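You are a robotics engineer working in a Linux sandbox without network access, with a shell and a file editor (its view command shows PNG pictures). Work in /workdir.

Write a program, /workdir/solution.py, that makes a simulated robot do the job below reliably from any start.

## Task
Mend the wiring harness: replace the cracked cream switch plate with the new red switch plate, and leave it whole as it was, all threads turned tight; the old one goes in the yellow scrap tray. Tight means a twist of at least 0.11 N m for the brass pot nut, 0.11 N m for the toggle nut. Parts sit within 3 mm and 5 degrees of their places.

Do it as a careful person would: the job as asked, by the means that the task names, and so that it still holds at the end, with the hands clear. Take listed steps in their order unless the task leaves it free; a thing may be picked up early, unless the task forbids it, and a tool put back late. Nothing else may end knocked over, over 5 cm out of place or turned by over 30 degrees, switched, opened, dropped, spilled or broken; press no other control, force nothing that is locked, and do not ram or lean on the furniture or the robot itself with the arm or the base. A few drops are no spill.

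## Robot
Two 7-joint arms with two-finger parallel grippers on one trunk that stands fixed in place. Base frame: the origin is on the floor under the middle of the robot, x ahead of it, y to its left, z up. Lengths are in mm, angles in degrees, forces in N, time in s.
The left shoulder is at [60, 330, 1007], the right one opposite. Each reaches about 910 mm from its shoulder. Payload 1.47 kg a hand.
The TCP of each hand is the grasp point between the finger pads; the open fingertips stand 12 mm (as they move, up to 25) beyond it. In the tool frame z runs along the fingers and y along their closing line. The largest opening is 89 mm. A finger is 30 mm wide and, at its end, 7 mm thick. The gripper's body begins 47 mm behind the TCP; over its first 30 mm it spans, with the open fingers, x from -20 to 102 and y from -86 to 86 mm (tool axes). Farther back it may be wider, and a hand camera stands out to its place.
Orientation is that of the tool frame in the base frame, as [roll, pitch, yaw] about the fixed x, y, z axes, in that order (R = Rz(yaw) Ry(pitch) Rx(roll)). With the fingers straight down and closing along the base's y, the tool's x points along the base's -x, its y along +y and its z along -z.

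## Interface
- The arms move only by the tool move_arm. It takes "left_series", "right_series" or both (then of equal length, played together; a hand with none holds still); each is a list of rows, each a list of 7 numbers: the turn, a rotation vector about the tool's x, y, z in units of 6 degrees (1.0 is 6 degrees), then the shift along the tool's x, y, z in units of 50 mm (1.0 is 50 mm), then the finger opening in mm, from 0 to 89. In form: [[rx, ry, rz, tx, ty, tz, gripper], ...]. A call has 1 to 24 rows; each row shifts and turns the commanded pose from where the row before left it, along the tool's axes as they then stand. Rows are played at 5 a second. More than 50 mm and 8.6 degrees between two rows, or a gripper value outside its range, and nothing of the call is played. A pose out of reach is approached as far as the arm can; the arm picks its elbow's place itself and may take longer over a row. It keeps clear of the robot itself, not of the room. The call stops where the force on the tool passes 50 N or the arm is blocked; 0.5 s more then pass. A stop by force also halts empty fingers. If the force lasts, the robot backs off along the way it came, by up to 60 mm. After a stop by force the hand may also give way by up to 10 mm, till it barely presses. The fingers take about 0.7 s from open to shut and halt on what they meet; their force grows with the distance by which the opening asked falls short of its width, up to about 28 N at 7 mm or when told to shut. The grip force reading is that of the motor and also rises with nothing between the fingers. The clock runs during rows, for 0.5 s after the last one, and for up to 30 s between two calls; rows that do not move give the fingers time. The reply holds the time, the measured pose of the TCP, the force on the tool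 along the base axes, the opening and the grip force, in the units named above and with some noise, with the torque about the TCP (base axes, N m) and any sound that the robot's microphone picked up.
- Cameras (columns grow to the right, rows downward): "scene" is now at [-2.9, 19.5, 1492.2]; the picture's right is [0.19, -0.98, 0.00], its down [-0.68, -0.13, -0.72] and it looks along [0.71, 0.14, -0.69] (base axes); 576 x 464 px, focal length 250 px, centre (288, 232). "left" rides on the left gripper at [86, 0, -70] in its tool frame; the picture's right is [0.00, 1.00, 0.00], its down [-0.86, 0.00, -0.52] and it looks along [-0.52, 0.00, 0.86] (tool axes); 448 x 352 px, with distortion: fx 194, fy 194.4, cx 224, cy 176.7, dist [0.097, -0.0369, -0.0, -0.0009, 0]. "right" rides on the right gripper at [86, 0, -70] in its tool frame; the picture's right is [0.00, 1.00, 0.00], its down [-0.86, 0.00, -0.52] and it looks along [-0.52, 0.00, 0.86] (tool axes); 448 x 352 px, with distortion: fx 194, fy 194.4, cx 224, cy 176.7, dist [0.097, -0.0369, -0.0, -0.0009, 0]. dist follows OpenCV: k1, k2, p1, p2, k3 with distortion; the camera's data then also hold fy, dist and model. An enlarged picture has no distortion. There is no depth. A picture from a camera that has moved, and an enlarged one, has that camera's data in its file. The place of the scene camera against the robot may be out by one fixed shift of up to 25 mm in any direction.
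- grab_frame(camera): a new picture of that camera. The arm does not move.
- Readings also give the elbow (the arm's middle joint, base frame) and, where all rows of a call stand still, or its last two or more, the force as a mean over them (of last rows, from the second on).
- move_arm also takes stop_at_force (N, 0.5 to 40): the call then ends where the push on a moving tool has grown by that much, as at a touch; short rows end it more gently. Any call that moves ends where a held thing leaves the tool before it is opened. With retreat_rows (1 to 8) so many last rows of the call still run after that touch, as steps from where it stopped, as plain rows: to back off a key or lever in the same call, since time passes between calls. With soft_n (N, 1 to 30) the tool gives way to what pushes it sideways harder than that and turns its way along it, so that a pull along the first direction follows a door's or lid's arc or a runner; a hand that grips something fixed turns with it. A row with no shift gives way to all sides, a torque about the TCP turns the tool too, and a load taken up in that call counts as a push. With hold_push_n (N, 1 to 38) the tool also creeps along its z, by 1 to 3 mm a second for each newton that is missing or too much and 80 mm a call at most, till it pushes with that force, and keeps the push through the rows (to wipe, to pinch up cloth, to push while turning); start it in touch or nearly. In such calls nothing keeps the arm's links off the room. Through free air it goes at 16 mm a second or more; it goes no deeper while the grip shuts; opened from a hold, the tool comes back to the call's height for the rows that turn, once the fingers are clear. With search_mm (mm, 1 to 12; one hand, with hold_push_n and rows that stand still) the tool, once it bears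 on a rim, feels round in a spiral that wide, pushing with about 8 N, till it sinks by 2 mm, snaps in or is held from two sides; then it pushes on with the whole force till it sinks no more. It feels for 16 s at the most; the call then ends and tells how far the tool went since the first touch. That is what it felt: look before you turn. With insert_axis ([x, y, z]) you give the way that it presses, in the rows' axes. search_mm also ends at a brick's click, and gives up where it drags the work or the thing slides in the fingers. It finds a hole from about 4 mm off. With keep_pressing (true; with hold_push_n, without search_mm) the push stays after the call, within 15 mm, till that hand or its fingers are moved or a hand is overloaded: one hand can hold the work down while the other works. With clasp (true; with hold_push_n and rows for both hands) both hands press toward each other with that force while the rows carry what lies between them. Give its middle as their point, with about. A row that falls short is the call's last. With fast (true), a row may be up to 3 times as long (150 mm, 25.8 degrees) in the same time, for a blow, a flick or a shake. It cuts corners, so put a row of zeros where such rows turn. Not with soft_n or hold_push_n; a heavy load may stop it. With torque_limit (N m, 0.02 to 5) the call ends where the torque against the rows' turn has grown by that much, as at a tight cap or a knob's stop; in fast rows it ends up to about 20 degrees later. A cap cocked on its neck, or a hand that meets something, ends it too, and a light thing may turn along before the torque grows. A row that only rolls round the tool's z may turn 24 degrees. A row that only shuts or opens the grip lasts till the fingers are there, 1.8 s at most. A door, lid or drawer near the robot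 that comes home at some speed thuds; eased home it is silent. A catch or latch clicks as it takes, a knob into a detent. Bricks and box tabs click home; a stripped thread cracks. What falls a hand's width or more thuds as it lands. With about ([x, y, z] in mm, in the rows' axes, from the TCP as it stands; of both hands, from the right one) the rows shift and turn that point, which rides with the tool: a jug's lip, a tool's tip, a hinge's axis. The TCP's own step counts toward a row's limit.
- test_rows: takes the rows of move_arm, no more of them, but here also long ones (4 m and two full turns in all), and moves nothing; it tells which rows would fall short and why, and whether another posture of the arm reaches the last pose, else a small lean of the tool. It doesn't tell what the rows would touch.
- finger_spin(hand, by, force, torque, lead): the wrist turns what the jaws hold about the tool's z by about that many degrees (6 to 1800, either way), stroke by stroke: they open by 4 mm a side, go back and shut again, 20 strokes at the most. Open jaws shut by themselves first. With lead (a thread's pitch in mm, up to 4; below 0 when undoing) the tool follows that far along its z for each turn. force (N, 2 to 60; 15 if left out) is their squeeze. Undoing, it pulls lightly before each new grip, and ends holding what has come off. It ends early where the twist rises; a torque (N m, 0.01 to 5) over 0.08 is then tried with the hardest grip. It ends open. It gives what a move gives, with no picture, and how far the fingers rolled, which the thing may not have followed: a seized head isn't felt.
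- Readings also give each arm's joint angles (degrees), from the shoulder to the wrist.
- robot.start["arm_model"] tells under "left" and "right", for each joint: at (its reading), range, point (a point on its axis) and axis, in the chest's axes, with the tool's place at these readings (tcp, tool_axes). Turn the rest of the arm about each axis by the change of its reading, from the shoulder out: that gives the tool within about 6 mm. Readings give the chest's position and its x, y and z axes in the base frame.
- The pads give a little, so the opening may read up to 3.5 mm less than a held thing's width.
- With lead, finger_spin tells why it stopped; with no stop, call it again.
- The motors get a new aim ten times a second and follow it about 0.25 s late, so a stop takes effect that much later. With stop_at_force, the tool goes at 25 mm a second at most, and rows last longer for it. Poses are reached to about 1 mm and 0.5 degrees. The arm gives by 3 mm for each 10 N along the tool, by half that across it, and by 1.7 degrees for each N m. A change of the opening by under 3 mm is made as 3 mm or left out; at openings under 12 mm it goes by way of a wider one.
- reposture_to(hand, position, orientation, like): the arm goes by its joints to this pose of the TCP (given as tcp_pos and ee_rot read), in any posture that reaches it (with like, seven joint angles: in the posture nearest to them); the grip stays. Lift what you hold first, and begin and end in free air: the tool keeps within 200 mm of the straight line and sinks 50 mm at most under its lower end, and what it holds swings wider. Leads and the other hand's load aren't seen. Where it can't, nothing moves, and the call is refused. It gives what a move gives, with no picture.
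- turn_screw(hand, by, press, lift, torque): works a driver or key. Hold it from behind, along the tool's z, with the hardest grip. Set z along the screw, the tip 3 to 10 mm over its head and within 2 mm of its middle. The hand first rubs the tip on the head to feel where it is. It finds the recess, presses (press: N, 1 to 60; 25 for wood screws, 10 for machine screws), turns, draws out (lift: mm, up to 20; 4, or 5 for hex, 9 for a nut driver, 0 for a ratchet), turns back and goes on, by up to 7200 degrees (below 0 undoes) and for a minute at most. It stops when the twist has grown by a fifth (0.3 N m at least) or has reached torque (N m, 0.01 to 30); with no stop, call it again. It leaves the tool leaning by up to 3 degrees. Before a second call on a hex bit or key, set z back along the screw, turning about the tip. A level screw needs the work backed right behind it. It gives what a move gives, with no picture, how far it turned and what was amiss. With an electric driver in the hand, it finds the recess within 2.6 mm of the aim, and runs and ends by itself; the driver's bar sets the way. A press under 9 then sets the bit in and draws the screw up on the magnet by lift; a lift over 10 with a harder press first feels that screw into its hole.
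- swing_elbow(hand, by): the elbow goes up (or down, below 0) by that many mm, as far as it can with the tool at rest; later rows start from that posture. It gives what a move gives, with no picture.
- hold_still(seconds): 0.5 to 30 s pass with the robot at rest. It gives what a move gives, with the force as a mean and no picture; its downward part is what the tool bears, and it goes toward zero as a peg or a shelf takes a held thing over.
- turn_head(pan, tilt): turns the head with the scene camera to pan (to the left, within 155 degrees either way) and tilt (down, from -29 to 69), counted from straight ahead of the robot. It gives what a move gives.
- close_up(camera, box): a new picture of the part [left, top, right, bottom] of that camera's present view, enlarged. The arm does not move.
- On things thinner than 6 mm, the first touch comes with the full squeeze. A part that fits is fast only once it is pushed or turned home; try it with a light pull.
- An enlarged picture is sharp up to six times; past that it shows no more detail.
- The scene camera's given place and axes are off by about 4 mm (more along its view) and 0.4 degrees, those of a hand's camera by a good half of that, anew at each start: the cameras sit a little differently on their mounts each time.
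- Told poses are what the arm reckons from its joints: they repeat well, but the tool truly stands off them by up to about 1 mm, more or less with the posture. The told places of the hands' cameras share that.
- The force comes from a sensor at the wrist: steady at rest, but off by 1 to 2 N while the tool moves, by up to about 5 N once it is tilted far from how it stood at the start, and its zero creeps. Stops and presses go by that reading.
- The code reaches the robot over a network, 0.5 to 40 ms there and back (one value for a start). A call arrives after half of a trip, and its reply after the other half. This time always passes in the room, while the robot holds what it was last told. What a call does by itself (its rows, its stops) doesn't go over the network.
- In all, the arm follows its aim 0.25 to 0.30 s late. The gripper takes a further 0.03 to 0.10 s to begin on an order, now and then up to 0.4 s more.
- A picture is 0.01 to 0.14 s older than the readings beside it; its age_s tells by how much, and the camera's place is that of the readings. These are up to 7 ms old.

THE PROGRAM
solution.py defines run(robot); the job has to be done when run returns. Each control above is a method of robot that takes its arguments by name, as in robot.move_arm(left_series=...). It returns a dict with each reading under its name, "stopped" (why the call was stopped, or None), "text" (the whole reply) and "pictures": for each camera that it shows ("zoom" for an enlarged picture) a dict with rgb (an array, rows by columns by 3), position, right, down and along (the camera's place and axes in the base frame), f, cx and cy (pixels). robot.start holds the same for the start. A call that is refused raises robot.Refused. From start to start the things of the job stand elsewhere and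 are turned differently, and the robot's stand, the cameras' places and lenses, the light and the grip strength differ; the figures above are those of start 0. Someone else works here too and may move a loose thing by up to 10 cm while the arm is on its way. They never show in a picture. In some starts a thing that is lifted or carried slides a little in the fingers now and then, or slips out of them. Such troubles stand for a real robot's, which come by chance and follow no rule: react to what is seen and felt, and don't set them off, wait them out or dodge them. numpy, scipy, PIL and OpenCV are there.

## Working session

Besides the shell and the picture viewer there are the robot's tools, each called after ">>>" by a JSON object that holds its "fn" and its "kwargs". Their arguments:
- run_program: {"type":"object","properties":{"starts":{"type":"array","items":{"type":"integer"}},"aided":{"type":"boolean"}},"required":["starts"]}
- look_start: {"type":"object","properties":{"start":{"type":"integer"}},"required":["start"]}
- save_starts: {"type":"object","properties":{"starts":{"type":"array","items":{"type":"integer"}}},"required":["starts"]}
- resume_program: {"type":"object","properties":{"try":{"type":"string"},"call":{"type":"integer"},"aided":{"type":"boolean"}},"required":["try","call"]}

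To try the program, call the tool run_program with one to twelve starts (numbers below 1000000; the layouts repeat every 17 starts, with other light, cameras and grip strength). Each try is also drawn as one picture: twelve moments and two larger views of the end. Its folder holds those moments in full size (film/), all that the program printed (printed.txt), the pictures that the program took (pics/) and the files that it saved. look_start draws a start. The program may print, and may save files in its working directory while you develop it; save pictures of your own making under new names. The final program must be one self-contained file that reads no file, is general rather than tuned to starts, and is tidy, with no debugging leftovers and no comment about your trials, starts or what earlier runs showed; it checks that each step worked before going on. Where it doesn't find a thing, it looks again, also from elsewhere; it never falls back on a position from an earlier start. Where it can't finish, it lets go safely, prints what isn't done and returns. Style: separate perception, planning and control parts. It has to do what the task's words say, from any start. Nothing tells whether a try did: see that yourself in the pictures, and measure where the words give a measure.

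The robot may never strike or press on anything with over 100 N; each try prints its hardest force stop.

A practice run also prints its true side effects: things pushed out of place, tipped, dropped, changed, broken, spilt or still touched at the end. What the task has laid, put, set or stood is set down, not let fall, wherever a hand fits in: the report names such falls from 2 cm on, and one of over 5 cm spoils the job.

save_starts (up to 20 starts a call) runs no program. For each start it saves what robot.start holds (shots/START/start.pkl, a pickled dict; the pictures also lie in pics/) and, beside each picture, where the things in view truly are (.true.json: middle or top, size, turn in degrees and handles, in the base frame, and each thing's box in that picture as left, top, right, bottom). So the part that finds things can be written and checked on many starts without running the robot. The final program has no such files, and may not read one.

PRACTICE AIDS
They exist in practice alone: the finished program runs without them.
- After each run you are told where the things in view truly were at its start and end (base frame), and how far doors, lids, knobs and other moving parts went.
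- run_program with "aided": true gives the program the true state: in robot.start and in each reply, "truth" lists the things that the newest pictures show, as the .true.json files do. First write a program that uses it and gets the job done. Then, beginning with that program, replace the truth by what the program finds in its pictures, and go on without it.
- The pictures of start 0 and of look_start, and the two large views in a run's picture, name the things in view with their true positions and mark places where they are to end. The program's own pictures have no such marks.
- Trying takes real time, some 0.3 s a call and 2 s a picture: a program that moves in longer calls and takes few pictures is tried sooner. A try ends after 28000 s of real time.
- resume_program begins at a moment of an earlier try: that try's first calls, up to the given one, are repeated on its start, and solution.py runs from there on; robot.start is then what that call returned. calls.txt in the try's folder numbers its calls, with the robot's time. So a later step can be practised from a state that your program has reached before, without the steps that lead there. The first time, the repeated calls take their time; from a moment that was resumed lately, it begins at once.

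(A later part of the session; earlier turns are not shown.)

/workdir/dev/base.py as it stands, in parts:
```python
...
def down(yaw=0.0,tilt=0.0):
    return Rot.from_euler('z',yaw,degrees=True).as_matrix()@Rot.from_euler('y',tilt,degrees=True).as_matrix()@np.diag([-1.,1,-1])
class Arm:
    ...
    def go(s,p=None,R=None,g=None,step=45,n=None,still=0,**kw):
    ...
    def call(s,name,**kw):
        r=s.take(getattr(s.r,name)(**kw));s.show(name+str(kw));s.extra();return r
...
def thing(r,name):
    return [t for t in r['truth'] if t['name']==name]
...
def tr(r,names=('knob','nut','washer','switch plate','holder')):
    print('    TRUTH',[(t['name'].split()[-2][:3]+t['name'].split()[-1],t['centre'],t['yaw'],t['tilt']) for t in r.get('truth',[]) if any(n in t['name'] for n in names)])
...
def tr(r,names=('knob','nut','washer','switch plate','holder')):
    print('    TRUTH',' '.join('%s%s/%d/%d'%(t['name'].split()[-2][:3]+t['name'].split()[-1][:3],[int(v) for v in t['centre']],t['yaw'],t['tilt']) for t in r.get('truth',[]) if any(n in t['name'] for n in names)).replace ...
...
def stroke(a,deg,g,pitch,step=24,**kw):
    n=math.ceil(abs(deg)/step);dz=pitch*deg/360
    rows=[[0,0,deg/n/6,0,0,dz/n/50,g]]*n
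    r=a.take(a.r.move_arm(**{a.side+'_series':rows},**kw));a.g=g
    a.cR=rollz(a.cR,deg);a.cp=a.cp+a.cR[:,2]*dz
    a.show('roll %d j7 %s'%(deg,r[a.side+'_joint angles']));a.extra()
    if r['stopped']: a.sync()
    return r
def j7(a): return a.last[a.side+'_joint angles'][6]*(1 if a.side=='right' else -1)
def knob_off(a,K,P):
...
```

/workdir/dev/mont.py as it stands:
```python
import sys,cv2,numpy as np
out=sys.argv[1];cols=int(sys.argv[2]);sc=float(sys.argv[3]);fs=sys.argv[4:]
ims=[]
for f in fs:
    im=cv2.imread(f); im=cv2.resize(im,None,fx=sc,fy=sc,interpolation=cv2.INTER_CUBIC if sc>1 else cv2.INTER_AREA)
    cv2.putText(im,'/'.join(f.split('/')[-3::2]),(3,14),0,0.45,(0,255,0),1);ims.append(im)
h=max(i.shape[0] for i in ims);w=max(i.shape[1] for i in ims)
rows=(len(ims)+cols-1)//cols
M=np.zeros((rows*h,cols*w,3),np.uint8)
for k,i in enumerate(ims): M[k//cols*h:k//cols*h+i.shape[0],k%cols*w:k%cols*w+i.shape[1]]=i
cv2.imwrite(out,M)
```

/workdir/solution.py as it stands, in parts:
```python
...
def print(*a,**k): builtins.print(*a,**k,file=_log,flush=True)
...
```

>>> {"fn": "run_program", "kwargs": {"starts": [0], "aided": true}}

```text
start 0: the program ran to its end; ended at 113 s after 72 calls; force stops 0; side effects: sp holder is still touched; picture: runs/009_start0/film.png
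truly, at the start (base frame, mm): new red switch plate middle [706.0, 0.0, 916.0], turned -79.0 degrees; black dress washer middle [590.0, -10.0, 946.0], turned -90.0 degrees; black dress washer middle [590.0, -64.0, 946.0], turned -90.0 degrees; dome knob middle [590.0, -10.0, 964.0], turned -90.0 degrees; dome knob middle [590.0, -64.0, 964.0], turned -90.0 degrees; toggle nut middle [590.0, 46.0, 947.0], turned -90.0 degrees; cracked cream switch plate middle [590.0, -10.0, 943.0], turned -90.0 degrees; scrap top [636.0, 183.0, 904.0], turned -88.0 degrees; yellow scrap tray middle [636.0, 183.0, 912.0], turned -88.0 degrees; harness holder middle [590.0, -10.0, 935.0], turned -90.0 degrees; peg board middle [652.0, -188.0, 910.0], turned -90.0 degrees
truly, at the end (base frame, mm): new red switch plate middle [706.0, 0.0, 916.0], turned -79.0 degrees; black dress washer middle [590.0, -11.0, 946.0], turned -90.0 degrees; black dress washer middle [590.0, -65.0, 946.0], turned -90.0 degrees; brass pot nut middle [590.0, -11.0, 951.0], turned -90.0 degrees; dome knob middle [682.0, -209.0, 917.0], turned -90.0 degrees; brass pot nut middle [590.0, -65.0, 956.0], turned -91.0 degrees; dome knob middle [718.0, -211.0, 917.0], turned -90.0 degrees; toggle nut middle [590.0, 45.0, 947.0], turned -90.0 degrees; cracked cream switch plate middle [590.0, -11.0, 943.0], turned -90.0 degrees; scrap top [636.0, 183.0, 904.0], turned -88.0 degrees; harness holder middle [590.0, -11.0, 935.0], turned -90.0 degrees; peg board middle [652.0, -188.0, 910.0], turned -90.0 degrees; plate rest middle [732.0, 5.0, 907.0], turned -79.0 degrees; yellow scrap tray middle [636.0, 183.0, 912.0], turned -88.0 degrees; dull control plate middle [840.0, 80.0, 901.0], turned -95.0 degrees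; water beaker middle [900.0, -120.0, 960.0], turned -90.0 degrees
truly, parts that move: buffing wheel turns from 0 (shut) to 360 (open) degrees: 0 at the start, 0 to 0 on the way, 0 at the end
```

```bash
cd /workdir; R=$(ls -d runs/* | tail -1); ls $R; tail -n +22 $R/log.txt | cut -c1-330
```

```text
calls.txt
film
film.png
log.txt
pics
printed.txt
solution.py
go [ 682. -210.  940.] | t 26.2 [682.0, -209.4, 942.1] [179.8, 0.0, 90.0] F [-1.5, -0.6, 3.2] T [0.0, -0.09, -0.02] op 18.7 27.4 
go [ 682. -210.  925.] | t 27.3 [682.0, -209.4, 942.1] [179.7, 0.0, 90.1] F [-0.1, 0.1, 1.0] T [-0.02, -0.05, 0.0] op 18.7 28.2 STOP
     >> stopped in row 3 (right hand): the force on the tool changed by as much as was asked; the commanded pose now lies on the row's line, as far along as the tool got
go [ 682.  -209.4  942.1] | t 29.1 [682.6, -210.0, 942.1] [179.6, -0.1, 90.1] F [-0.3, 0.9, 1.8] T [0.01, -0.11, 0.03] op 32.0 0.6 
go [ 682. -210. 1003.] | t 30.2 [683.2, -210.6, 1001.9] [-179.8, 0.1, 90.0] F [0.0, 0.1, 0.1] T [0.0, 0.01, 0.01] op 32.0 0.1 
go [ 590.  -64. 1003.] | t 31.5 [591.2, -65.3, 1002.9] [-179.9, 0.2, 89.9] F [0.0, -0.1, 0.0] T [-0.01, 0.0, 0.0] op 24.1 0.2 
roll 227 j7 [72.0, 44.2, -72.9, 77.2, 42.1, 87.6, 140.9] | t 34.2 [591.4, -65.1, 1003.0] [179.8, 0.1, -137.7] F [0.3, 0.3, 0.2] T [-0.05, 0.01, 0.0] op 24.1 0.1 
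go [590. -64. 980.] | t 35.1 [591.5, -64.9, 979.4] [179.8, 0.1, -137.7] F [-0.3, 0.1, -0.1] T [0.0, -0.04, 0.0] op 24.1 0.0 
go [590. -64. 965.] | t 37.4 [591.4, -65.2, 973.6] [179.8, 0.1, -137.7] F [-0.4, -0.1, 0.3] T [0.0, -0.05, 0.01] op 24.1 0.0 STOP
     >> stopped in row 9 (right hand): the force on the tool changed by as much as was asked; the commanded pose now lies on the row's line, as far along as the tool got
go [591.4 -65.2 974.8] | t 38.2 [591.3, -65.2, 974.6] [179.8, 0.1, -137.7] F [-0.2, 0.1, -0.2] T [-0.02, -0.05, 0.0] op 24.1 0.0 
go [591.4 -65.2 974.8] | t 39.1 [590.3, -63.8, 974.5] [179.7, 0.1, -137.6] F [-2.7, 1.5, 0.2] T [0.01, 0.01, 0.01] op 16.9 28.3 
roll -3 j7 [72.7, 44.8, -71.2, 80.9, 42.5, 83.9, 137.4] | t 39.9 [590.6, -63.6, 974.5] [179.5, 0.0, -134.8] F [-2.7, 1.1, 0.6] T [0.02, 0.04, -0.08] op 16.9 28.0 
roll -3 j7 [72.7, 44.4, -70.7, 81.0, 41.8, 83.6, 134.6] | t 40.7 [590.4, -63.7, 974.4] [179.6, -0.1, -131.7] F [-0.7, 3.1, 0.1] T [0.05, -0.02, -0.07] op 16.9 28.5 
roll -3 j7 [72.4, 44.0, -70.0, 81.0, 41.4, 83.4, 131.8] | t 41.5 [590.5, -63.6, 974.4] [179.5, 0.0, -128.7] F [0.1, 2.6, -0.4] T [0.07, 0.0, -0.04] op 16.9 28.1 
roll -3 j7 [72.1, 43.6, -69.4, 81.0, 41.0, 83.3, 128.9] | t 42.2 [590.3, -63.9, 974.4] [179.4, 0.0, -125.6] F [-3.8, 2.1, 0.2] T [-0.01, -0.02, -0.02] op 16.9 27.9 
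roll -3 j7 [72.1, 43.3, -69.0, 81.0, 40.3, 82.9, 126.2] | t 43.0 [590.4, -63.5, 974.5] [179.6, -0.1, -122.5] F [-3.4, 1.9, 1.1] T [0.02, 0.06, 0.0] op 16.6 27.9 
roll -3 j7 [71.8, 42.8, -68.3, 81.2, 39.9, 82.6, 123.2] | t 43.8 [590.2, -63.8, 974.5] [179.5, 0.1, -119.5] F [-2.4, 2.4, 0.1] T [0.09, 0.03, 0.05] op 16.6 27.5 
roll -3 j7 [71.6, 42.4, -67.8, 81.2, 39.4, 82.3, 120.6] | t 44.5 [590.4, -63.5, 974.5] [179.6, 0.0, -116.5] F [-4.1, 2.9, 1.0] T [0.09, 0.12, 0.06] op 15.8 27.9 
roll -3 j7 [71.1, 42.1, -67.1, 81.0, 39.0, 82.4, 118.0] | t 45.3 [590.4, -63.6, 974.5] [179.3, 0.1, -113.7] F [-3.9, 2.6, 0.5] T [0.1, 0.1, 0.0] op 15.8 27.5 
    TRUTH swipla[706,0,916]/-79/0 drewas[590,-10,946]/-90/0 drewas[590,-64,946]/-90/0 domkno[682,-209,917]/-90/0 potnut[590,-64,951]/-90/0 domkno[718,-211,917]/-90/0 tognut[590,46,947]/-90/0 swipla[590,-10,943]/-90/0 harhol[590,-10,935]/-90/0
roll -273 j7 [42.5, 25.4, -20.6, 83.6, 9.2, 72.7, -138.6] | t 48.3 [590.7, -64.5, 974.8] [-180.0, -0.1, 159.6] F [-0.3, 2.0, -0.1] T [-0.03, 0.03, 0.02] op 15.5 27.9 
go [591.4 -65.2 975.4] | t 49.3 [591.4, -64.7, 975.9] [179.9, -0.1, 159.5] F [-0.1, 0.0, -0.2] T [0.0, 0.0, 0.0] op 24.1 0.0 
roll 293 j7 [72.5, 44.2, -70.7, 81.0, 41.7, 83.6, 137.3] | t 52.5 [591.5, -65.8, 976.3] [179.7, 0.1, -134.6] F [-0.1, 0.0, -0.1] T [-0.01, -0.02, 0.0] op 24.1 0.1 
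go [591.4 -65.2 975.4] | t 53.4 [590.4, -64.0, 975.9] [179.5, 0.0, -133.9] F [-2.4, 1.8, 0.1] T [-0.03, -0.01, -0.01] op 16.9 27.9 
roll -291 j7 [43.1, 25.8, -21.6, 82.8, 9.8, 73.6, -136.8] | t 56.6 [590.6, -64.3, 976.5] [-179.8, -0.3, 157.5] F [-4.2, 0.3, 2.3] T [-0.03, 0.07, -0.01] op 16.9 27.2 
go [591.4 -65.2 976.1] | t 58.0 [590.6, -64.4, 976.6] [-179.8, -0.3, 157.5] F [-0.3, 0.1, 0.0] T [-0.01, -0.04, 0.01] op 24.1 0.0 
roll 291 j7 [72.5, 43.2, -69.5, 81.4, 40.3, 82.5, 138.0] | t 61.1 [591.3, -64.8, 976.6] [-179.9, 0.2, -134.5] F [-0.4, -0.1, 0.4] T [0.02, -0.03, 0.01] op 24.1 0.0 
go [591.4 -65.2 976.1] | t 62.1 [590.4, -63.9, 976.3] [179.6, -0.3, -134.4] F [-1.5, 2.1, 0.8] T [0.02, 0.07, -0.01] op 15.5 27.9 
roll -293 j7 [41.8, 25.6, -19.8, 82.8, 8.9, 73.6, -137.7] | t 65.3 [590.7, -64.4, 976.9] [-179.8, -0.3, 158.9] F [-3.6, 0.8, 0.9] T [0.07, 0.01, -0.02] op 15.5 27.9 
go [591.4 -65.2 976.7] | t 66.3 [591.2, -64.9, 976.9] [-179.8, -0.3, 158.9] F [0.1, -0.1, -0.1] T [0.02, 0.02, 0.01] op 24.1 0.0 
roll 292 j7 [71.9, 42.8, -68.7, 80.9, 39.8, 82.9, 137.7] | t 69.5 [590.8, -65.0, 977.1] [179.8, -0.1, -134.0] F [0.3, 0.0, -0.3] T [-0.01, 0.04, 0.01] op 24.1 0.1 
go [591.4 -65.2 976.7] | t 70.5 [590.1, -64.0, 977.4] [179.7, -0.1, -133.8] F [-2.1, 1.5, 0.3] T [0.03, 0.07, 0.0] op 16.9 27.6 
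roll -292 j7 [41.5, 25.5, -19.5, 82.7, 8.9, 73.7, -138.0] | t 73.7 [590.2, -64.1, 977.9] [-179.9, -0.4, 159.2] F [-2.7, 1.9, -0.8] T [-0.04, 0.06, -0.01] op 16.9 27.9 
go [591.4 -65.2 977.4] | t 74.6 [590.9, -64.9, 978.4] [179.9, 0.0, 158.8] F [-0.3, 0.0, -0.1] T [-0.01, -0.04, 0.01] op 24.1 0.0 
roll 292 j7 [72.4, 43.4, -69.8, 80.8, 40.6, 83.2, 137.4] | t 77.8 [591.2, -64.5, 978.6] [179.9, 0.1, -134.0] F [-0.1, 0.4, -0.3] T [-0.05, -0.01, 0.01] op 24.1 0.0 
go [591.4 -65.2 977.4] | t 78.8 [590.5, -63.6, 978.6] [179.8, 0.0, -133.9] F [-2.3, 1.4, 0.1] T [0.01, 0.02, 0.0] op 15.5 28.1 
roll -292 j7 [42.7, 25.6, -21.2, 82.6, 9.6, 73.8, -138.0] | t 82.0 [590.7, -64.4, 979.1] [-180.0, -0.3, 158.8] F [-1.7, 1.2, 1.5] T [0.01, 0.04, 0.01] op 15.5 27.6 
go [591.4 -65.2 978. ] | t 82.9 [591.2, -65.7, 979.0] [-179.9, -0.3, 158.7] F [0.2, 0.2, -0.5] T [-0.03, 0.02, 0.01] op 24.1 0.0 
roll 293 j7 [72.3, 43.2, -69.7, 81.0, 40.5, 83.1, 138.1] | t 86.2 [591.3, -65.3, 978.9] [179.8, 0.2, -134.7] F [0.0, 0.1, 0.0] T [-0.01, 0.01, 0.0] op 24.1 0.1 
go [591.4 -65.2 978. ] | t 87.4 [590.4, -63.9, 978.5] [179.6, 0.1, -134.6] F [-2.3, 1.6, -0.1] T [0.02, 0.07, 0.01] op 16.9 28.5 
roll -293 j7 [40.8, 25.2, -18.5, 82.7, 8.2, 73.6, -137.3] | t 90.5 [590.5, -64.5, 979.2] [-179.9, -0.2, 158.9] F [-3.4, -0.3, -1.2] T [0.02, 0.11, -0.01] op 16.9 27.9 
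go [591.4 -65.2 978.7] | t 91.5 [591.4, -64.6, 979.8] [-179.9, -0.2, 158.9] F [-0.2, 0.1, -0.1] T [-0.01, -0.02, 0.02] op 24.1 0.0 
roll 292 j7 [72.0, 42.5, -68.6, 80.9, 39.4, 82.8, 138.1] | t 94.7 [590.4, -64.6, 979.8] [179.9, 0.0, -134.0] F [0.0, 0.1, -0.4] T [-0.02, 0.01, 0.01] op 24.1 0.0 
go [591.4 -65.2 978.7] | t 95.6 [590.1, -64.4, 979.7] [179.8, -0.1, -133.5] F [-3.4, 0.8, 0.3] T [-0.02, 0.0, 0.0] op 15.5 28.1 
roll -292 j7 [41.1, 25.4, -18.9, 82.4, 8.4, 74.0, -137.8] | t 98.8 [590.5, -64.1, 979.9] [-179.8, -0.4, 159.3] F [-2.5, 1.6, -0.5] T [-0.01, 0.05, -0.01] op 15.5 27.8 
go [591.4 -65.2 979.3] | t 99.8 [591.4, -65.2, 981.2] [-179.8, -0.4, 158.9] F [0.0, 0.3, 0.0] T [-0.04, 0.0, 0.0] op 24.1 0.0 
roll 292 j7 [71.9, 42.8, -69.0, 80.6, 39.9, 83.3, 137.4] | t 103.0 [590.6, -64.6, 980.4] [179.7, 0.0, -133.6] F [-0.3, 0.1, -0.6] T [-0.02, -0.03, 0.01] op 24.1 0.1 
go [591.4 -65.2 979.3] | t 104.1 [590.6, -63.9, 983.7] [179.8, 0.2, -133.6] F [-1.7, 0.8, 4.4] T [0.04, 0.01, -0.03] op 6.1 27.6 
roll -292 j7 [42.6, 25.4, -21.1, 82.3, 9.4, 74.1, -138.2] | t 107.3 [591.5, -65.2, 983.3] [180.0, -0.1, 159.0] F [-0.4, 1.4, 3.0] T [-0.04, -0.04, 0.02] op 6.1 27.7 
go [591.4 -65.2 980. ] | t 108.3 [591.0, -65.1, 981.7] [180.0, -0.1, 159.0] F [0.1, 0.1, -0.2] T [-0.01, 0.03, 0.01] op 24.1 0.1 
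roll 293 j7 [71.3, 42.5, -68.5, 80.0, 39.3, 83.7, 138.8] | t 111.4 [591.5, -65.7, 982.9] [179.8, -0.2, -134.7] F [0.3, 0.0, -0.2] T [-0.02, 0.04, 0.0] op 24.1 0.0 
go [591.4 -65.2 980. ] | t 112.4 [590.9, -63.8, 984.1] [179.7, -0.2, -134.1] F [-2.3, 1.3, 2.3] T [0.01, 0.02, -0.02] op 5.8 27.5 
    TRUTH swipla[706,0,916]/-79/0 drewas[590,-11,946]/-90/0 drewas[590,-65,946]/-90/0 potnut[590,-11,951]/-90/0 domkno[682,-209,917]/-90/0 potnut[590,-65,956]/-91/0 domkno[718,-211,917]/-90/0 tognut[590,45,947]/-90/0 swipla[590,-11,943]/-90/0 harhol[590,-11,935]/-90/0
go [591.4 -65.2 982. ] | t 113.4 [590.9, -63.8, 984.1] [179.7, -0.2, -134.1] F [-0.3, 2.6, -0.2] T [0.01, 0.01, -0.01] op 5.8 27.6 
    TRUTH swipla[706,0,916]/-79/0 drewas[590,-11,946]/-90/0 drewas[590,-65,946]/-90/0 potnut[590,-11,951]/-90/0 domkno[682,-209,917]/-90/0 potnut[590,-65,956]/-91/0 domkno[718,-211,917]/-90/0 tognut[590,45,947]/-90/0 swipla[590,-11,943]/-90/0 harhol[590,-11,935]/-90/0
```

```bash
cd /workdir; R=runs/009_start0; python3 dev/mont.py pics/m.png 3 1.4 $R/pics/*zoom.png; grep -n . $R/calls.txt | sed -n '55,72p' | tr '\n' ' '
```

```text
55:55 82.9 s move_arm 56:56 86.2 s move_arm 57:57 87.4 s move_arm 58:58 90.5 s move_arm 59:59 91.5 s move_arm 60:60 94.7 s move_arm 61:61 95.6 s move_arm 62:62 98.8 s move_arm 63:63 99.8 s move_arm 64:64 103.0 s move_arm 65:65 104.1 s move_arm 66:66 107.3 s move_arm 67:67 108.3 s move_arm 68:68 111.4 s move_arm 69:69 112.4 s move_arm 70:70 112.4 s close_up 71:71 113.4 s move_arm 72:72 113.4 s close_up 
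```

View /workdir/pics/m.png

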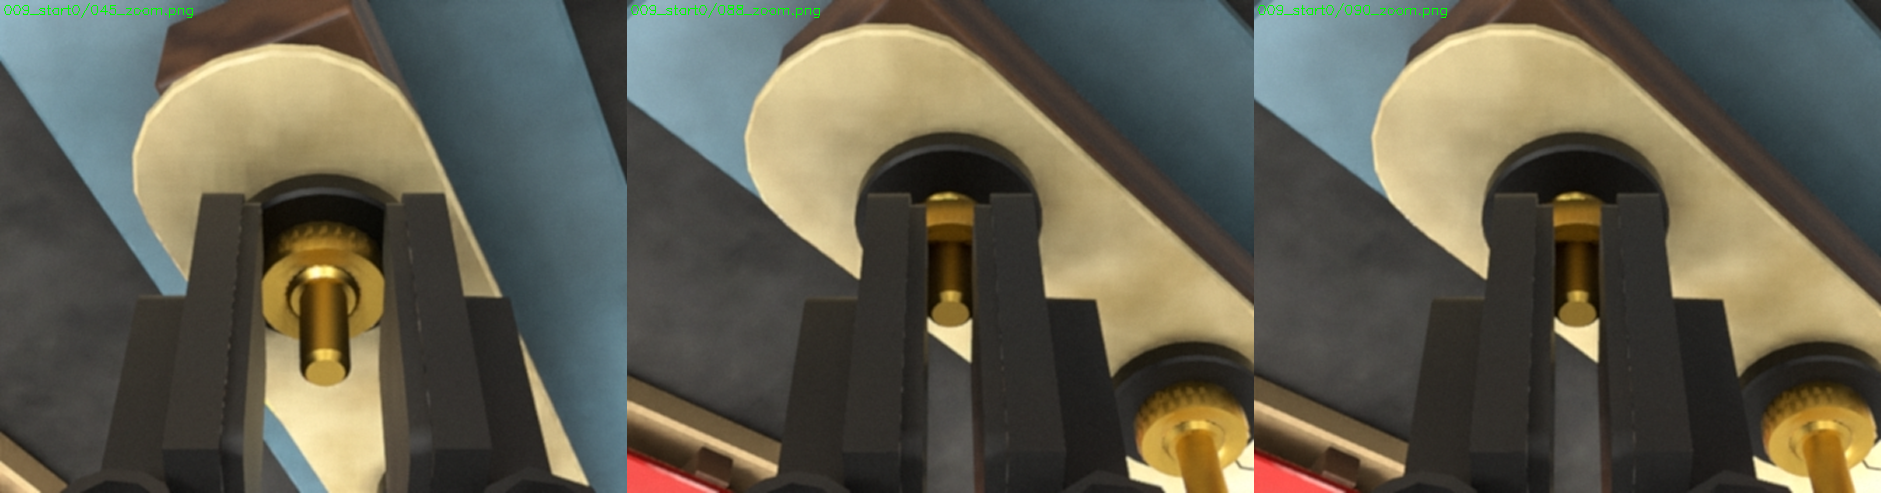

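```bash
cd /workdir; cat >> dev/base.py <<'E'
def project(pic,P):
    d=np.asarray(P,float)-pic['position'];z=d@pic['along']
    x=d@pic['right']/z;y=d@pic['down']/z
    if 'dist' in pic:
        k1,k2,p1,p2,k3=pic['dist'];r2=x*x+y*y;s=1+k1*r2+k2*r2*r2+k3*r2**3
        x,y=x*s+2*p1*x*y+p2*(r2+2*x*x),y*s+p1*(r2+2*y*y)+2*p2*x*y
    return np.stack([pic['cx']+pic['f']*x,pic['cy']+pic.get('fy',pic['f'])*y],-1)
NS=[0]
def snap(a,P,width,tag):
    pic=dict(position=a.p+a.R@[86,0,-70],right=a.R@[0,1,0],down=a.R@[-.857,0,-.515],along=a.R@[-.515,0,.857],f=194,cx=224,cy=176.7)
    u,v=project(pic,P);w=max(75,width*194/((np.array(P)-pic['position'])@pic['along']));h=w*352/448
    w=min(w,448);h=min(h,352)
    u=min(max(u,w/2),448-w/2);v=min(max(v,h/2),352-h/2)
    r=a.r.close_up(camera=a.side,box=[u-w/2,v-h/2,u+w/2,v+h/2])
    z=r['pictures']['zoom'];NS[0]+=1
    pickle.dump(dict(z,tcp=a.p,R=a.R,op=a.last[a.side+'_opening'],truth=r.get('truth'),side=a.side),open('s%02d_%s.pkl'%(NS[0],tag),'wb'))
    tr(r);return z
def settle(a):
    a.call('hold_still',seconds=0.5)
def touch(a,z,f=2,step=1):
    xy=a.cp[:2].copy()
    r=a.go([*xy,z],step=step,stop_at_force=f)
    a.cp[:2]=xy
    return a.p[2] if r['stopped'] else None
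def shut(a):
    a.go(g=0)
    if a.p[2]-a.cp[2]>0.9: a.cp[2]=a.p[2]
    return a.last[a.side+'_opening']
def unscrew(a,K,zt,w,turns):
    a.go([*K,1003],g=w+8);stroke(a,135-j7(a),w+8,0);a.go([*K,zt+6])
    z=touch(a,zt-5);a.go([*K,z+1.0])
    for k in range(turns):
        shut(a);stroke(a,-270,0,0.8)
        a.go(g=w+8);stroke(a,270,w+8,0.8)
        if abs(a.p[2]-z-1)>1: a.cp[2]=a.p[2];a.go([*K,z+1])
    return z
E
cat > dev/e7.py <<'E'
def run(robot):
    H=np.array(thing(robot.start,'cracked cream switch plate')[0]['centre'])[:2]
    a=Arm(robot,'right'); l=Arm(robot,'left')
    r=l.go([300,330,1200])
    K=H+[0,-54];T=H+[0,56];B=H+[62,-178]
    a.go([*K,1040],down(-90),g=32)
    for yaw in (-90,-180,-270):
        a.go([*(B+[-45,0]),1000],down(yaw),g=89,still=2);snap(a,[*(B+[-45,0]),910],110,'pegs')
        a.go([*(B+[-68,-22]),965],down(yaw),g=50,still=2);snap(a,[*(B+[-68,-22]),914],40,'peg')
        a.go([*(B+[-68,-22]),1010])
    a.go([*K,1010],down(-90),g=32)
    knob_off(a,K,H+[-20,-260])
    knob_off(a,H,H+[30,-260])
    spots=iter([H+[137,-200],H+[137,-156],H+[92,-200],H+[80,-260],H+[80,-305]])
    for P,zt,w,n in ((K,973,17,9),(H,973,17,9),(T,969,20,9)):
        if P is T:
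            a.go([*P,1010],down(-90),g=50,still=2);snap(a,[*P,955],50,'toggle')
            a.go([*P,1010],down(0),g=50,still=2);snap(a,[*P,955],50,'toggle')
        z=unscrew(a,P,zt,w,n)
        stroke(a,-135,w+8,0)
        snap(a,[*P,955],40,'loose')
        a.go([*P,z+4.5]);shut(a);snap(a,[*P,955],40,'held')
        a.go([*P,z+12],step=1,stop_at_force=4)
        a.go([*P,1005],step=5);a.go(R=down(-90))
        snap(a,[*P,975],50,'lifted')
        S=next(spots);a.go([*(S-[10,0]),1000]);a.go([*S,945]);touch(a,920);a.go(g=w+10);a.go([*(S-[10,0]),1000],down(-90))
    for P in (K,H):
        a.go([*P,1003],g=34);a.go([*P,975]);z=touch(a,960);a.go([*P,z+0.9]);shut(a)
        a.go([*P,1003],step=5);snap(a,[*P,975],50,'lifted')
        S=next(spots);a.go([*S,1000]);a.go([*S,935]);touch(a,915);a.go(g=36);a.go([*S,1000],down(-90))
    for yaw in (-90,0,-180):
        a.go([*H,1030],down(yaw),g=89,still=2);snap(a,[*H,945],200,'bare')
        a.go([*H,1005],down(yaw),g=89,still=2);snap(a,[*H,955],40,'post')
        a.go([*T,1005],down(yaw),g=89,still=2);snap(a,[*T,955],40,'tpost')
    a.go([*H,1005],down(-90),g=48,still=2)
E
cat dev/base.py dev/e7.py > solution.py
```

```text
(no output)
```

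>>> {"fn": "run_program", "kwargs": {"starts": [12], "aided": true}}

```text
start 12: the program crashed; ended at 53 s after 42 calls; force stops 1, the hardest at 60 N; side effects: sp holder was pushed out of place; picture: runs/010_start12/film.png
truly, at the start (base frame, mm): new red switch plate middle [652.0, -17.0, 916.0], turned -77.0 degrees; black dress washer middle [540.0, -10.0, 946.0], turned -90.0 degrees; black dress washer middle [540.0, -64.0, 946.0], turned -90.0 degrees; dome knob middle [540.0, -10.0, 964.0], turned -90.0 degrees; dome knob middle [540.0, -64.0, 964.0], turned -90.0 degrees; toggle nut middle [540.0, 46.0, 947.0], turned -90.0 degrees; cracked cream switch plate middle [540.0, -10.0, 943.0], turned -90.0 degrees; scrap top [624.0, 157.0, 904.0], turned -91.0 degrees; harness holder middle [540.0, -10.0, 935.0], turned -90.0 degrees; peg board middle [602.0, -188.0, 910.0], turned -90.0 degrees; yellow scrap tray middle [624.0, 157.0, 912.0], turned -91.0 degrees; plate rest middle [677.0, -12.0, 907.0], turned -77.0 degrees
truly, at the end (base frame, mm): new red switch plate middle [652.0, -17.0, 916.0], turned -77.0 degrees; black dress washer middle [470.0, -27.0, 946.0], turned -168.0 degrees; black dress washer middle [417.0, -38.0, 946.0], turned -168.0 degrees; dome knob middle [470.0, -27.0, 964.0], turned -168.0 degrees; dome knob middle [417.0, -38.0, 964.0], turned 179.0 degrees; toggle nut middle [525.0, -15.0, 947.0], turned -168.0 degrees; cracked cream switch plate middle [470.0, -27.0, 943.0], turned -168.0 degrees; scrap top [624.0, 157.0, 904.0], turned -91.0 degrees; harness holder middle [470.0, -27.0, 935.0], turned -168.0 degrees; peg board middle [601.0, -204.0, 910.0], turned -86.0 degrees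; plate rest middle [677.0, -12.0, 907.0], turned -77.0 degrees; yellow scrap tray middle [624.0, 157.0, 912.0], turned -91.0 degrees
Traceback (most recent call last):
  File "solution.py", line 127, in run
    z=unscrew(a,P,zt,w,n)
  File "solution.py", line 103, in unscrew
    z=touch(a,zt-5);a.go([*K,z+1.0])
                             ~^~~~
TypeError: unsupported operand type(s) for +: 'NoneType' and 'float'
```

```bash
cd /workdir; R=$(ls -d runs/* | tail -1); echo $R; cat > dev/pm.py <<'E'
import sys,cv2,numpy as np,pickle
out=sys.argv[1];cols=int(sys.argv[2]);sc=float(sys.argv[3]);fs=sys.argv[4:]
ims=[]
for f in fs:
    im=pickle.load(open(f,'rb'))['rgb'][...,::-1].copy(); im=cv2.resize(im,None,fx=sc,fy=sc,interpolation=cv2.INTER_CUBIC if sc>1 else cv2.INTER_AREA)
    cv2.putText(im,f.split('/')[-1][:-4],(3,14),0,0.45,(0,255,0),1);ims.append(im)
h=max(i.shape[0] for i in ims);w=max(i.shape[1] for i in ims)
rows=(len(ims)+cols-1)//cols
M=np.zeros((rows*h,cols*w,3),np.uint8)
for k,i in enumerate(ims): M[k//cols*h:k//cols*h+i.shape[0],k%cols*w:k%cols*w+i.shape[1]]=i
cv2.imwrite(out,M)
E
python3 dev/pm.py pics/m.png 5 0.85 $R/s*.pkl; grep -A1 -B1 TRUTH $R/log.txt | tail -n +30 | grep TRUTH | head -14 | cut -c1-330; grep -B1 '>>' $R/log.txt | grep -v -e '>>' -e '--' | cut -c1-170
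```

```text
runs/010_start12
go [ 540.  -64. 1010.] | t 23.4 [536.4, -124.4, 1010.0] [-179.9, -0.1, 162.2] F [0.4, 0.0, -0.3] T [0.0, 0.06, 0.0] op 31.7 0.2 
go [ 520. -270. 1003.] | t 29.8 [554.9, -130.7, 1001.3] [-179.8, -0.1, 162.7] F [0.2, -0.5, -0.3] T [0.06, 0.03, -0.02] op 0.0 22.2 
go [ 520. -270.  925.] | t 34.7 [554.9, -130.8, 924.5] [-179.9, -0.1, 162.7] F [0.6, 0.0, 0.2] T [0.0, 0.08, 0.0] op 0.0 22.6 STOP
go [ 520. -270. 1003.] | t 36.6 [554.2, -134.1, 925.3] [-179.7, 0.0, 161.6] F [-0.2, -2.6, 0.2] T [0.01, 0.15, 0.02] op 32.0 0.0 
go [ 540.  -10. 1005.] | t 37.6 [517.3, -120.8, 927.1] [-179.9, -0.3, 160.7] F [10.0, -7.8, 4.7] T [0.19, 0.22, -0.39] op 32.0 0.0 
go [540. -10. 982.] | t 38.5 [517.5, -120.8, 925.7] [178.0, 0.4, 160.8] F [7.9, -10.9, 40.2] T [1.17, 0.36, -0.45] op 32.7 0.2 
go [540. -10. 982.] | t 39.6 [520.0, -112.9, 926.2] [178.0, 0.9, 161.4] F [20.4, 6.6, 38.2] T [0.91, 0.22, -0.65] op 0.0 23.3 
go [ 570. -270. 1003.] | t 42.5 [522.2, -116.6, 924.5] [-179.4, -0.5, 162.4] F [-4.7, 0.8, 5.6] T [-0.02, 0.1, 0.0] op 0.0 23.4 
go [ 570. -270.  940.] | t 43.4 [522.2, -116.4, 924.4] [179.9, 0.3, 162.4] F [-2.4, -0.2, 4.7] T [0.03, 0.2, 0.02] op 0.0 23.2 STOP
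go [ 570. -270.  925.] | t 44.6 [522.7, -117.0, 924.5] [179.8, 0.6, 162.3] F [0.7, -0.8, 3.8] T [-0.04, 0.11, 0.0] op 0.0 22.9 STOP
go [ 522.7 -117.   924.5] | t 45.8 [521.7, -122.6, 925.4] [179.7, 0.5, 161.8] F [-5.4, -12.5, 5.9] T [0.06, 0.17, 0.07] op 30.7 0.0 
go [ 570. -270. 1003.] | t 46.5 [522.2, -122.0, 925.5] [179.5, 0.6, 161.9] F [-2.7, -10.4, 6.1] T [0.22, 0.12, 0.04] op 31.4 0.1 
go [ 540.  -64. 1003.] | t 48.1 [348.1, -89.6, 922.5] [-179.9, 0.2, 162.4] F [0.9, 0.1, -0.1] T [-0.01, 0.14, 0.0] op 25.1 0.1 
roll -40 j7 [105.8, 111.7, -128.6, 131.6, 81.7, 132.8, 135.3] | t 49.1 [347.5, -89.7, 923.1] [179.9, 0.0, -156.6] F [0.2, 0.0, -0.2] T [-0.01, 0.04, -0.01] op 25.1 0.1 
go [540. -64. 979.] | t 49.8 [348.2, -89.8, 898.9] [179.9, 0.0, -156.9] F [0.0, -0.1, -0.1] T [0.01, -0.01, 0.0] op 25.1 0.1 
go [540. -64. 968.] | t 52.5 [348.3, -89.6, 888.1] [179.9, 0.0, -156.8] F [0.3, 0.2, -0.2] T [-0.03, 0.04, 0.0] op 25.1 0.1 
```

View /workdir/pics/m.png

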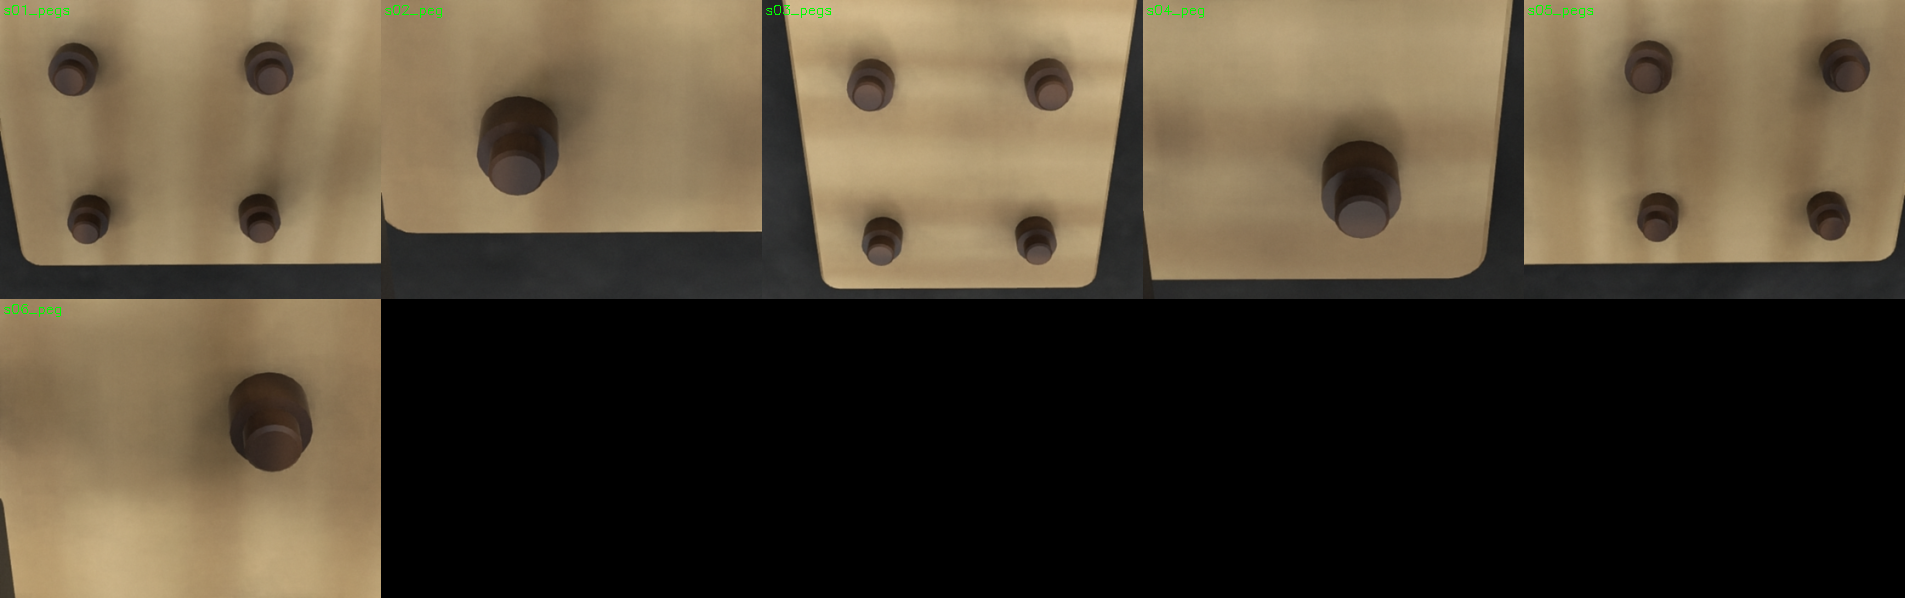

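```bash
cd /workdir; mkdir -p src; cat > src/00_head.py <<'E'
"""Replaces the cracked switch plate of a wiring harness with the new one.

Lengths are in mm, angles in degrees, forces in N, torques in N m; places are in the robot's base frame.
The file has four parts: geometry, perception, control and planning.
"""
import math
from dataclasses import dataclass, field

import cv2
import numpy as np
from scipy import ndimage
from scipy.spatial.transform import Rotation


class Fault(Exception):
    """A step did not work."""

E
cat > src/10_geom.py <<'E'

# ======================================================================================================
# Geometry
# ======================================================================================================

UP = np.array([0.0, 0.0, 1.0])
SHOULDERS = {"left": np.array([60.0, 330.0, 1007.0]), "right": np.array([60.0, -330.0, 1007.0])}
ARM_LENGTH = 649.0                  # shoulder to wrist centre, stretched
WRIST_BACK, WRIST_SIDE = 247.0, 76.0  # wrist centre behind and beside the TCP


def turn(vector):
    """The rotation matrix of a rotation vector in degrees."""
    return Rotation.from_rotvec(np.radians(vector)).as_matrix()


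def turn_vector(matrix):
    return np.degrees(Rotation.from_matrix(matrix).as_rotvec())


def yawed(degrees):
    return turn([0.0, 0.0, degrees])


def wrap(degrees, period=360.0):
    return (degrees + period / 2) % period - period / 2


def unit(vector):
    return vector / np.linalg.norm(vector, axis=-1, keepdims=True)


def at(xy, z):
    return np.array([xy[0], xy[1], z], float)


def bearing(vector):
    return math.degrees(math.atan2(vector[1], vector[0]))


def downward(heading, lean=0.0):
    """Tool axes with the fingers down and the camera looking along a heading, leant about the closing line."""
    return yawed(heading) @ turn([0.0, lean, 0.0]) @ np.diag([-1.0, 1.0, -1.0])


def heading_of(axes):
    return bearing(axes[:, 1]) - 90.0


def tip_length(opening):
    """How far the fingertips stand beyond the TCP: the fingers swing on 55 mm links."""
    return math.sqrt(55.0 ** 2 - (opening / 2 - 9.0) ** 2) - 30.0


def reach_margin(side, position, axes):
    """How much farther the arm could stretch at this pose of the TCP."""
    wrist = position - WRIST_BACK * axes[:, 2] - SHOULDERS[side]
    along = wrist @ axes[:, 2]
    across = np.linalg.norm(wrist - along * axes[:, 2])
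    return ARM_LENGTH - math.hypot(across - WRIST_SIDE, along)


def wrist_roll(side, position, heading):
    """About how far the wrist is rolled clockwise from the middle of its range."""
    return wrap(bearing(position - SHOULDERS[side]) - heading - 180.0)

E
cat > src/30_ctrl.py <<'E'

# ======================================================================================================
# Control
# ======================================================================================================

class Hand:
    """One arm with its gripper: keeps the commanded pose and checks that each move arrived."""

    ROW_SHIFT, ROW_TURN, ROW_ROLL, MAX_ROWS = 40.0, 8.0, 23.0, 24

    def __init__(self, robot, side):
        self.robot, self.side = robot, side
        self.read(robot.start)
        self.adopt_pose()
        self.aim_opening = min(self.opening, 89.0) if self.squeeze < 5 else 0.0

    def read(self, reply):
        value = lambda name: reply[f"{self.side}_{name}"]
        self.pos = np.array(value("tcp_pos"), float)
        self.axes = Rotation.from_euler("xyz", value("ee_rot"), degrees=True).as_matrix()
        self.force = np.array(reply.get(f"{self.side}_mean force", value("force")), float)
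        self.twist = float(np.dot(value("wrist_torque"), self.axes[:, 2]))
        self.opening, self.squeeze = value("opening"), value("finger_force")
        self.stopped = reply["stopped"]
        return reply

    def adopt_pose(self):
        self.aim, self.aim_axes = self.pos.copy(), self.axes.copy()

    @property
    def tip(self):
        """The point between the fingertips."""
        return self.pos + self.axes[:, 2] * tip_length(self.opening)

    def play(self, rows, **options):
        rows = [[float(v) for v in row] for row in rows]
        for first in range(0, len(rows), self.MAX_ROWS):
            try:
                self.read(self.robot.move_arm(**{f"{self.side}_series": rows[first:first + self.MAX_ROWS]}, **options))
            except self.robot.Refused as refusal:
                raise Fault(f"a move of the {self.side} arm was refused: {refusal}")
            if self.stopped:
                break

    def rows_to(self, pos, axes, step, roll=None):
        """Rows along a straight line; the tool rolls the way round that the wrist allows."""
        z0, z1 = self.aim_axes[:, 2], axes[:, 2]
        normal = np.cross(z0, z1)
        swing = normal / max(np.linalg.norm(normal), 1e-9) * math.degrees(math.atan2(np.linalg.norm(normal), z0 @ z1))
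        short_roll = turn_vector((turn(swing) @ self.aim_axes).T @ axes)[2]
        if roll is None:
            roll = (wrist_roll(self.side, pos, heading_of(axes))
                    - wrist_roll(self.side, self.aim, heading_of(self.aim_axes)))
        roll += wrap(short_roll - roll)
        swung = np.linalg.norm(swing)
        turning = abs(roll) / self.ROW_ROLL if swung < 1e-6 else (abs(roll) + swung) / self.ROW_TURN
        count = max(1, math.ceil(np.linalg.norm(pos - self.aim) / step), math.ceil(turning))
        rows, before = [], self.aim_axes
        for k in range(1, count + 1):
            after = turn(swing * k / count) @ self.aim_axes @ yawed(roll * k / count)
            rows.append([*turn_vector(before.T @ after).round(7) / 6, *before.T @ (pos - self.aim) / count / 50,
                         self.aim_opening])
            before = after
        return rows

    def move(self, pos=None, axes=None, opening=None, step=ROW_SHIFT, rest=0, roll=None, slack=3.0, **options):
        """Goes to a pose. Returns why it stopped early where a stop was asked for, and fails on any other."""
        pos = self.aim if pos is None else np.array(pos, float)
        axes = self.aim_axes if axes is None else axes
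        if opening is not None:
            self.aim_opening = float(np.clip(opening, 0.0, 89.0))
        self.play(self.rows_to(pos, axes, step, roll) + [[0.0] * 6 + [self.aim_opening]] * rest, **options)
        if self.stopped:
            self.follow_stop(pos, axes)
            if not options:
                raise Fault(f"the {self.side} arm was stopped: {self.stopped}")
        elif np.linalg.norm(self.pos - pos) > slack or np.linalg.norm(turn_vector(axes.T @ self.axes)) > 4.0:
            self.adopt_pose()
            raise Fault(f"the {self.side} arm did not reach {pos.round()}")
        else:
            self.aim, self.aim_axes = pos.copy(), axes.copy()
        return self.stopped

    def follow_stop(self, pos, axes):
        """After a stop the commanded pose lies on the line of the move, as far along as the tool got."""
        way = pos - self.aim
        turned = np.linalg.norm(turn_vector(axes.T @ self.aim_axes)) > 0.5
        if turned or np.linalg.norm(way) < 0.5:
            self.adopt_pose()
        else:
            self.aim = self.aim + unit(way) * ((self.pos - self.aim) @ unit(way))

    def settle(self, pos, axes=None, within=0.3, tries=3):
        """Goes to a pose in free air, and again from a little higher while the joints tell of a miss."""
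        pos = np.array(pos, float)
        self.move(pos, axes, rest=2)
        axes = self.aim_axes
        for _ in range(tries):
            if np.linalg.norm((self.pos - pos)[:2]) <= within and np.linalg.norm(turn_vector(axes.T @ self.axes)) < 0.5:
                break
            self.aim = self.aim + 0.8 * (self.pos - self.aim)
            self.aim_axes = self.aim_axes @ turn(0.8 * turn_vector(self.aim_axes.T @ self.axes))
            hop = self.rows_to(pos + 2.5 * UP, axes, self.ROW_SHIFT, 0.0)
            self.aim, self.aim_axes = pos + 2.5 * UP, axes
            self.play(hop + self.rows_to(pos, axes, 1.25, 0.0) + [[0.0] * 6 + [self.aim_opening]])
            self.aim = pos.copy()

    def touch(self, lowest, force=2.0, step=1.0):
        """Goes straight down till it bears on something. Returns the TCP's height there, or None."""
        stopped = self.move(at(self.aim, lowest), step=step, stop_at_force=force, slack=6.0)
        return self.pos[2] if stopped else None

    def rise(self, height, step=ROW_SHIFT, **options):
        return self.move(at(self.aim, height), step=step, **options)

    def set_fingers(self, opening):
        """Opens or shuts the fingers. The arm yields upward where they bear on something, so the aim follows."""
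        self.aim_opening = float(np.clip(opening, 0.0, 89.0))
        self.play([[0.0] * 6 + [self.aim_opening]])
        if self.stopped or np.linalg.norm(self.pos - self.aim) > 4.0:
            self.adopt_pose()
        elif self.pos[2] - self.aim[2] > 0.9:
            self.aim[2] = self.pos[2]
        return self.opening

    def roll_by(self, degrees, sink=0.0, **options):
        """Rolls the tool clockwise about its axis while it sinks by so much."""
        return self.move(self.aim - sink * UP, self.aim_axes @ yawed(degrees), roll=degrees, slack=5.0, **options)

E
cat > dev/hook.py <<'E'

import builtins,time,pickle,os
np.set_printoptions(precision=2,suppress=True,linewidth=200)
_log=open('log.txt','w')
def log(*a): builtins.print(*a,file=_log,flush=True)
def short(r,names=('knob','nut','washer','switch plate','holder','tray','rest','peg')):
    return ' '.join('%s%s/%d/%d'%(t['name'].split()[-2][:3]+t['name'].split()[-1][:3],[int(v) for v in t['centre']],t['yaw'],t['tilt']) for t in r.get('truth',[]) if any(n in t['name'] for n in names) and 'centre' in t).replace(', ',',')
class Spy:
    def __init__(s,robot):
        s._r=robot;s.start=robot.start;s.Refused=robot.Refused;s.n=0;s.seen=set();s.last=robot.start;s.truth=robot.start.get('truth');s.side='right';s.k=0
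    def __getattr__(s,name):
        f=getattr(s._r,name)
        def call(**kw):
            r=f(**kw);s.n+=1
            if 'truth' in r:s.truth=r['truth']
            if 'clock' in r:
                s.last=r
                h=kw.get('hand') or ('left' if 'left_series' in kw else 'right')
                o={k:v for k,v in kw.items() if 'series' not in k and k!='hand'}
                n=len(kw.get(h+'_series',[]))
                log('%d %s%s %s t%.0f'%(s.n,h[0],n or ' '+name,o or '',r['clock']),r[h+'_tcp_pos'],r[h+'_ee_rot'],'j7',r[h+'_joint angles'][6],'F',r[h+'_force'],'Tz',r[h+'_wrist_torque'][2],'op',r[h+'_opening'],r[h+'_finger_force'])
                for ln in r['text'].split('\n'):
                    if not ln.startswith(('clock','left_','right_','chest','head pan','left joints','right joints')): log('     >>',ln[:150].replace('the force on the tool changed by as much as was asked','touch').split('; the commanded')[0])
            for c,p in r.get('pictures',{}).items():
                s.k+=1
                h=kw.get('camera','scene')
                L=s.last
                pickle.dump(dict(p,camera=h,truth=r.get('truth'),call=s.n,**({'tcp':L[h+'_tcp_pos'],'rpy':L[h+'_ee_rot'],'op':L[h+'_opening']} if h!='scene' else {})),open('p%04d.pkl'%s.n,'wb'))
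                log('%d pic %s'%(s.n,h))
            now=set(short(r).split())
            if now-s.seen: log('     TRUTH',' '.join(sorted(now-s.seen)))
            s.seen=now|{x for x in s.seen if x[:6] not in {y[:6] for y in now}} if now else s.seen
            return r
        return call
def thing(robot,name): return [t for t in robot.truth if t['name']==name]
def snap(a,P,width):
    d=a.axes.T@(np.array(P)-a.pos)-[86,0,-70];z=d@[-.515,0,.857]
    u,v=224+194*d[1]/z,176.7+194*(d@[-.857,0,-.515])/z
    w=min(448,max(75,width*194/z));h=w*352/448
    u=min(max(u,w/2),448-w/2);v=min(max(v,h/2),352-h/2)
    return a.robot.close_up(camera=a.side,box=[u-w/2,v-h/2,u+w/2,v+h/2])
E
cat > dev/e8.py <<'E'
def knob_off(a,K,P):
    a.move(at(K,1005),downward(-90),32);a.settle(at(K,1000));a.rise(982,step=15)
    a.set_fingers(0)
    a.rise(1000,step=5);a.rise(1005)
    a.move(at(P,1005));a.rise(935);a.touch(915)
    a.set_fingers(32);a.rise(1005)
def unscrew(a,K,zt,w,turns):
    h=wrap(bearing(at(K,0)-SHOULDERS[a.side])-180-110)
    a.move(at(K,1005),downward(h),w+8);a.settle(at(K,zt+6))
    z=a.touch(zt-5);a.rise(z+1.0)
    for k in range(turns):
        a.set_fingers(0);a.roll_by(-225,-0.5)
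        a.set_fingers(w+8);a.roll_by(225,a.aim[2]-z-1)
    return z
def run(robot):
    robot=Spy(robot)
    H=np.array(thing(robot,'cracked cream switch plate')[0]['centre'])[:2]
    a=Hand(robot,'right'); l=Hand(robot,'left')
    l.move([300,330,1200])
    K=H+[0,-54];T=H+[0,56];B=H+[62,-178]
    a.move(at(K,1040),downward(-90),32);snap(a,at(H,950),300)
    knob_off(a,K,H+[-20,-260])
    knob_off(a,H,H+[40,-260])
    spots=iter([H+[137,-200],H+[137,-156],H+[92,-200],H+[90,-260],H+[90,-305]])
    for P,zt,w,n in ((K,973,17,11),(H,973,17,11),(T,969,20,11)):
        if P is T:
            a.move(at(P,1010),downward(-90),50,rest=2);snap(a,[*P,955],50)
            a.move(at(P,1010),downward(-180),50,rest=2);snap(a,[*P,955],50)
        z=unscrew(a,P,zt,w,n)
        a.roll_by(-135)
        snap(a,[*P,955],40)
        a.rise(z+4.5);a.set_fingers(0);snap(a,[*P,955],40)
        a.rise(z+12,step=1,stop_at_force=4)
        a.rise(1005,step=5);a.move(axes=downward(-90))
        snap(a,[*P,975],50)
        S=next(spots);a.move(at(S,1000));a.rise(945);a.touch(920);a.set_fingers(w+10);a.rise(1000)
    for P in (K,H):
        a.move(at(P,1003),opening=34);a.settle(at(P,975));z=a.touch(960);a.rise(z+0.9);a.set_fingers(0)
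        a.rise(1003,step=5);snap(a,[*P,975],50)
        S=next(spots);a.move(at(S,1000));a.rise(935);a.touch(915);a.set_fingers(36);a.rise(1003)
    for yaw in (-90,-180,90):
        a.move(at(H,1030),downward(yaw),89,rest=2);snap(a,[*H,945],200)
        a.move(at(H,1005),rest=2);snap(a,[*H,955],40)
        a.move(at(T,1005),rest=2);snap(a,[*T,955],40)
    a.move(at(H,1005),downward(-90),48,rest=2)
E
cat src/00_head.py src/10_geom.py src/30_ctrl.py dev/hook.py dev/e8.py > solution.py
```

```text
(no output)
```

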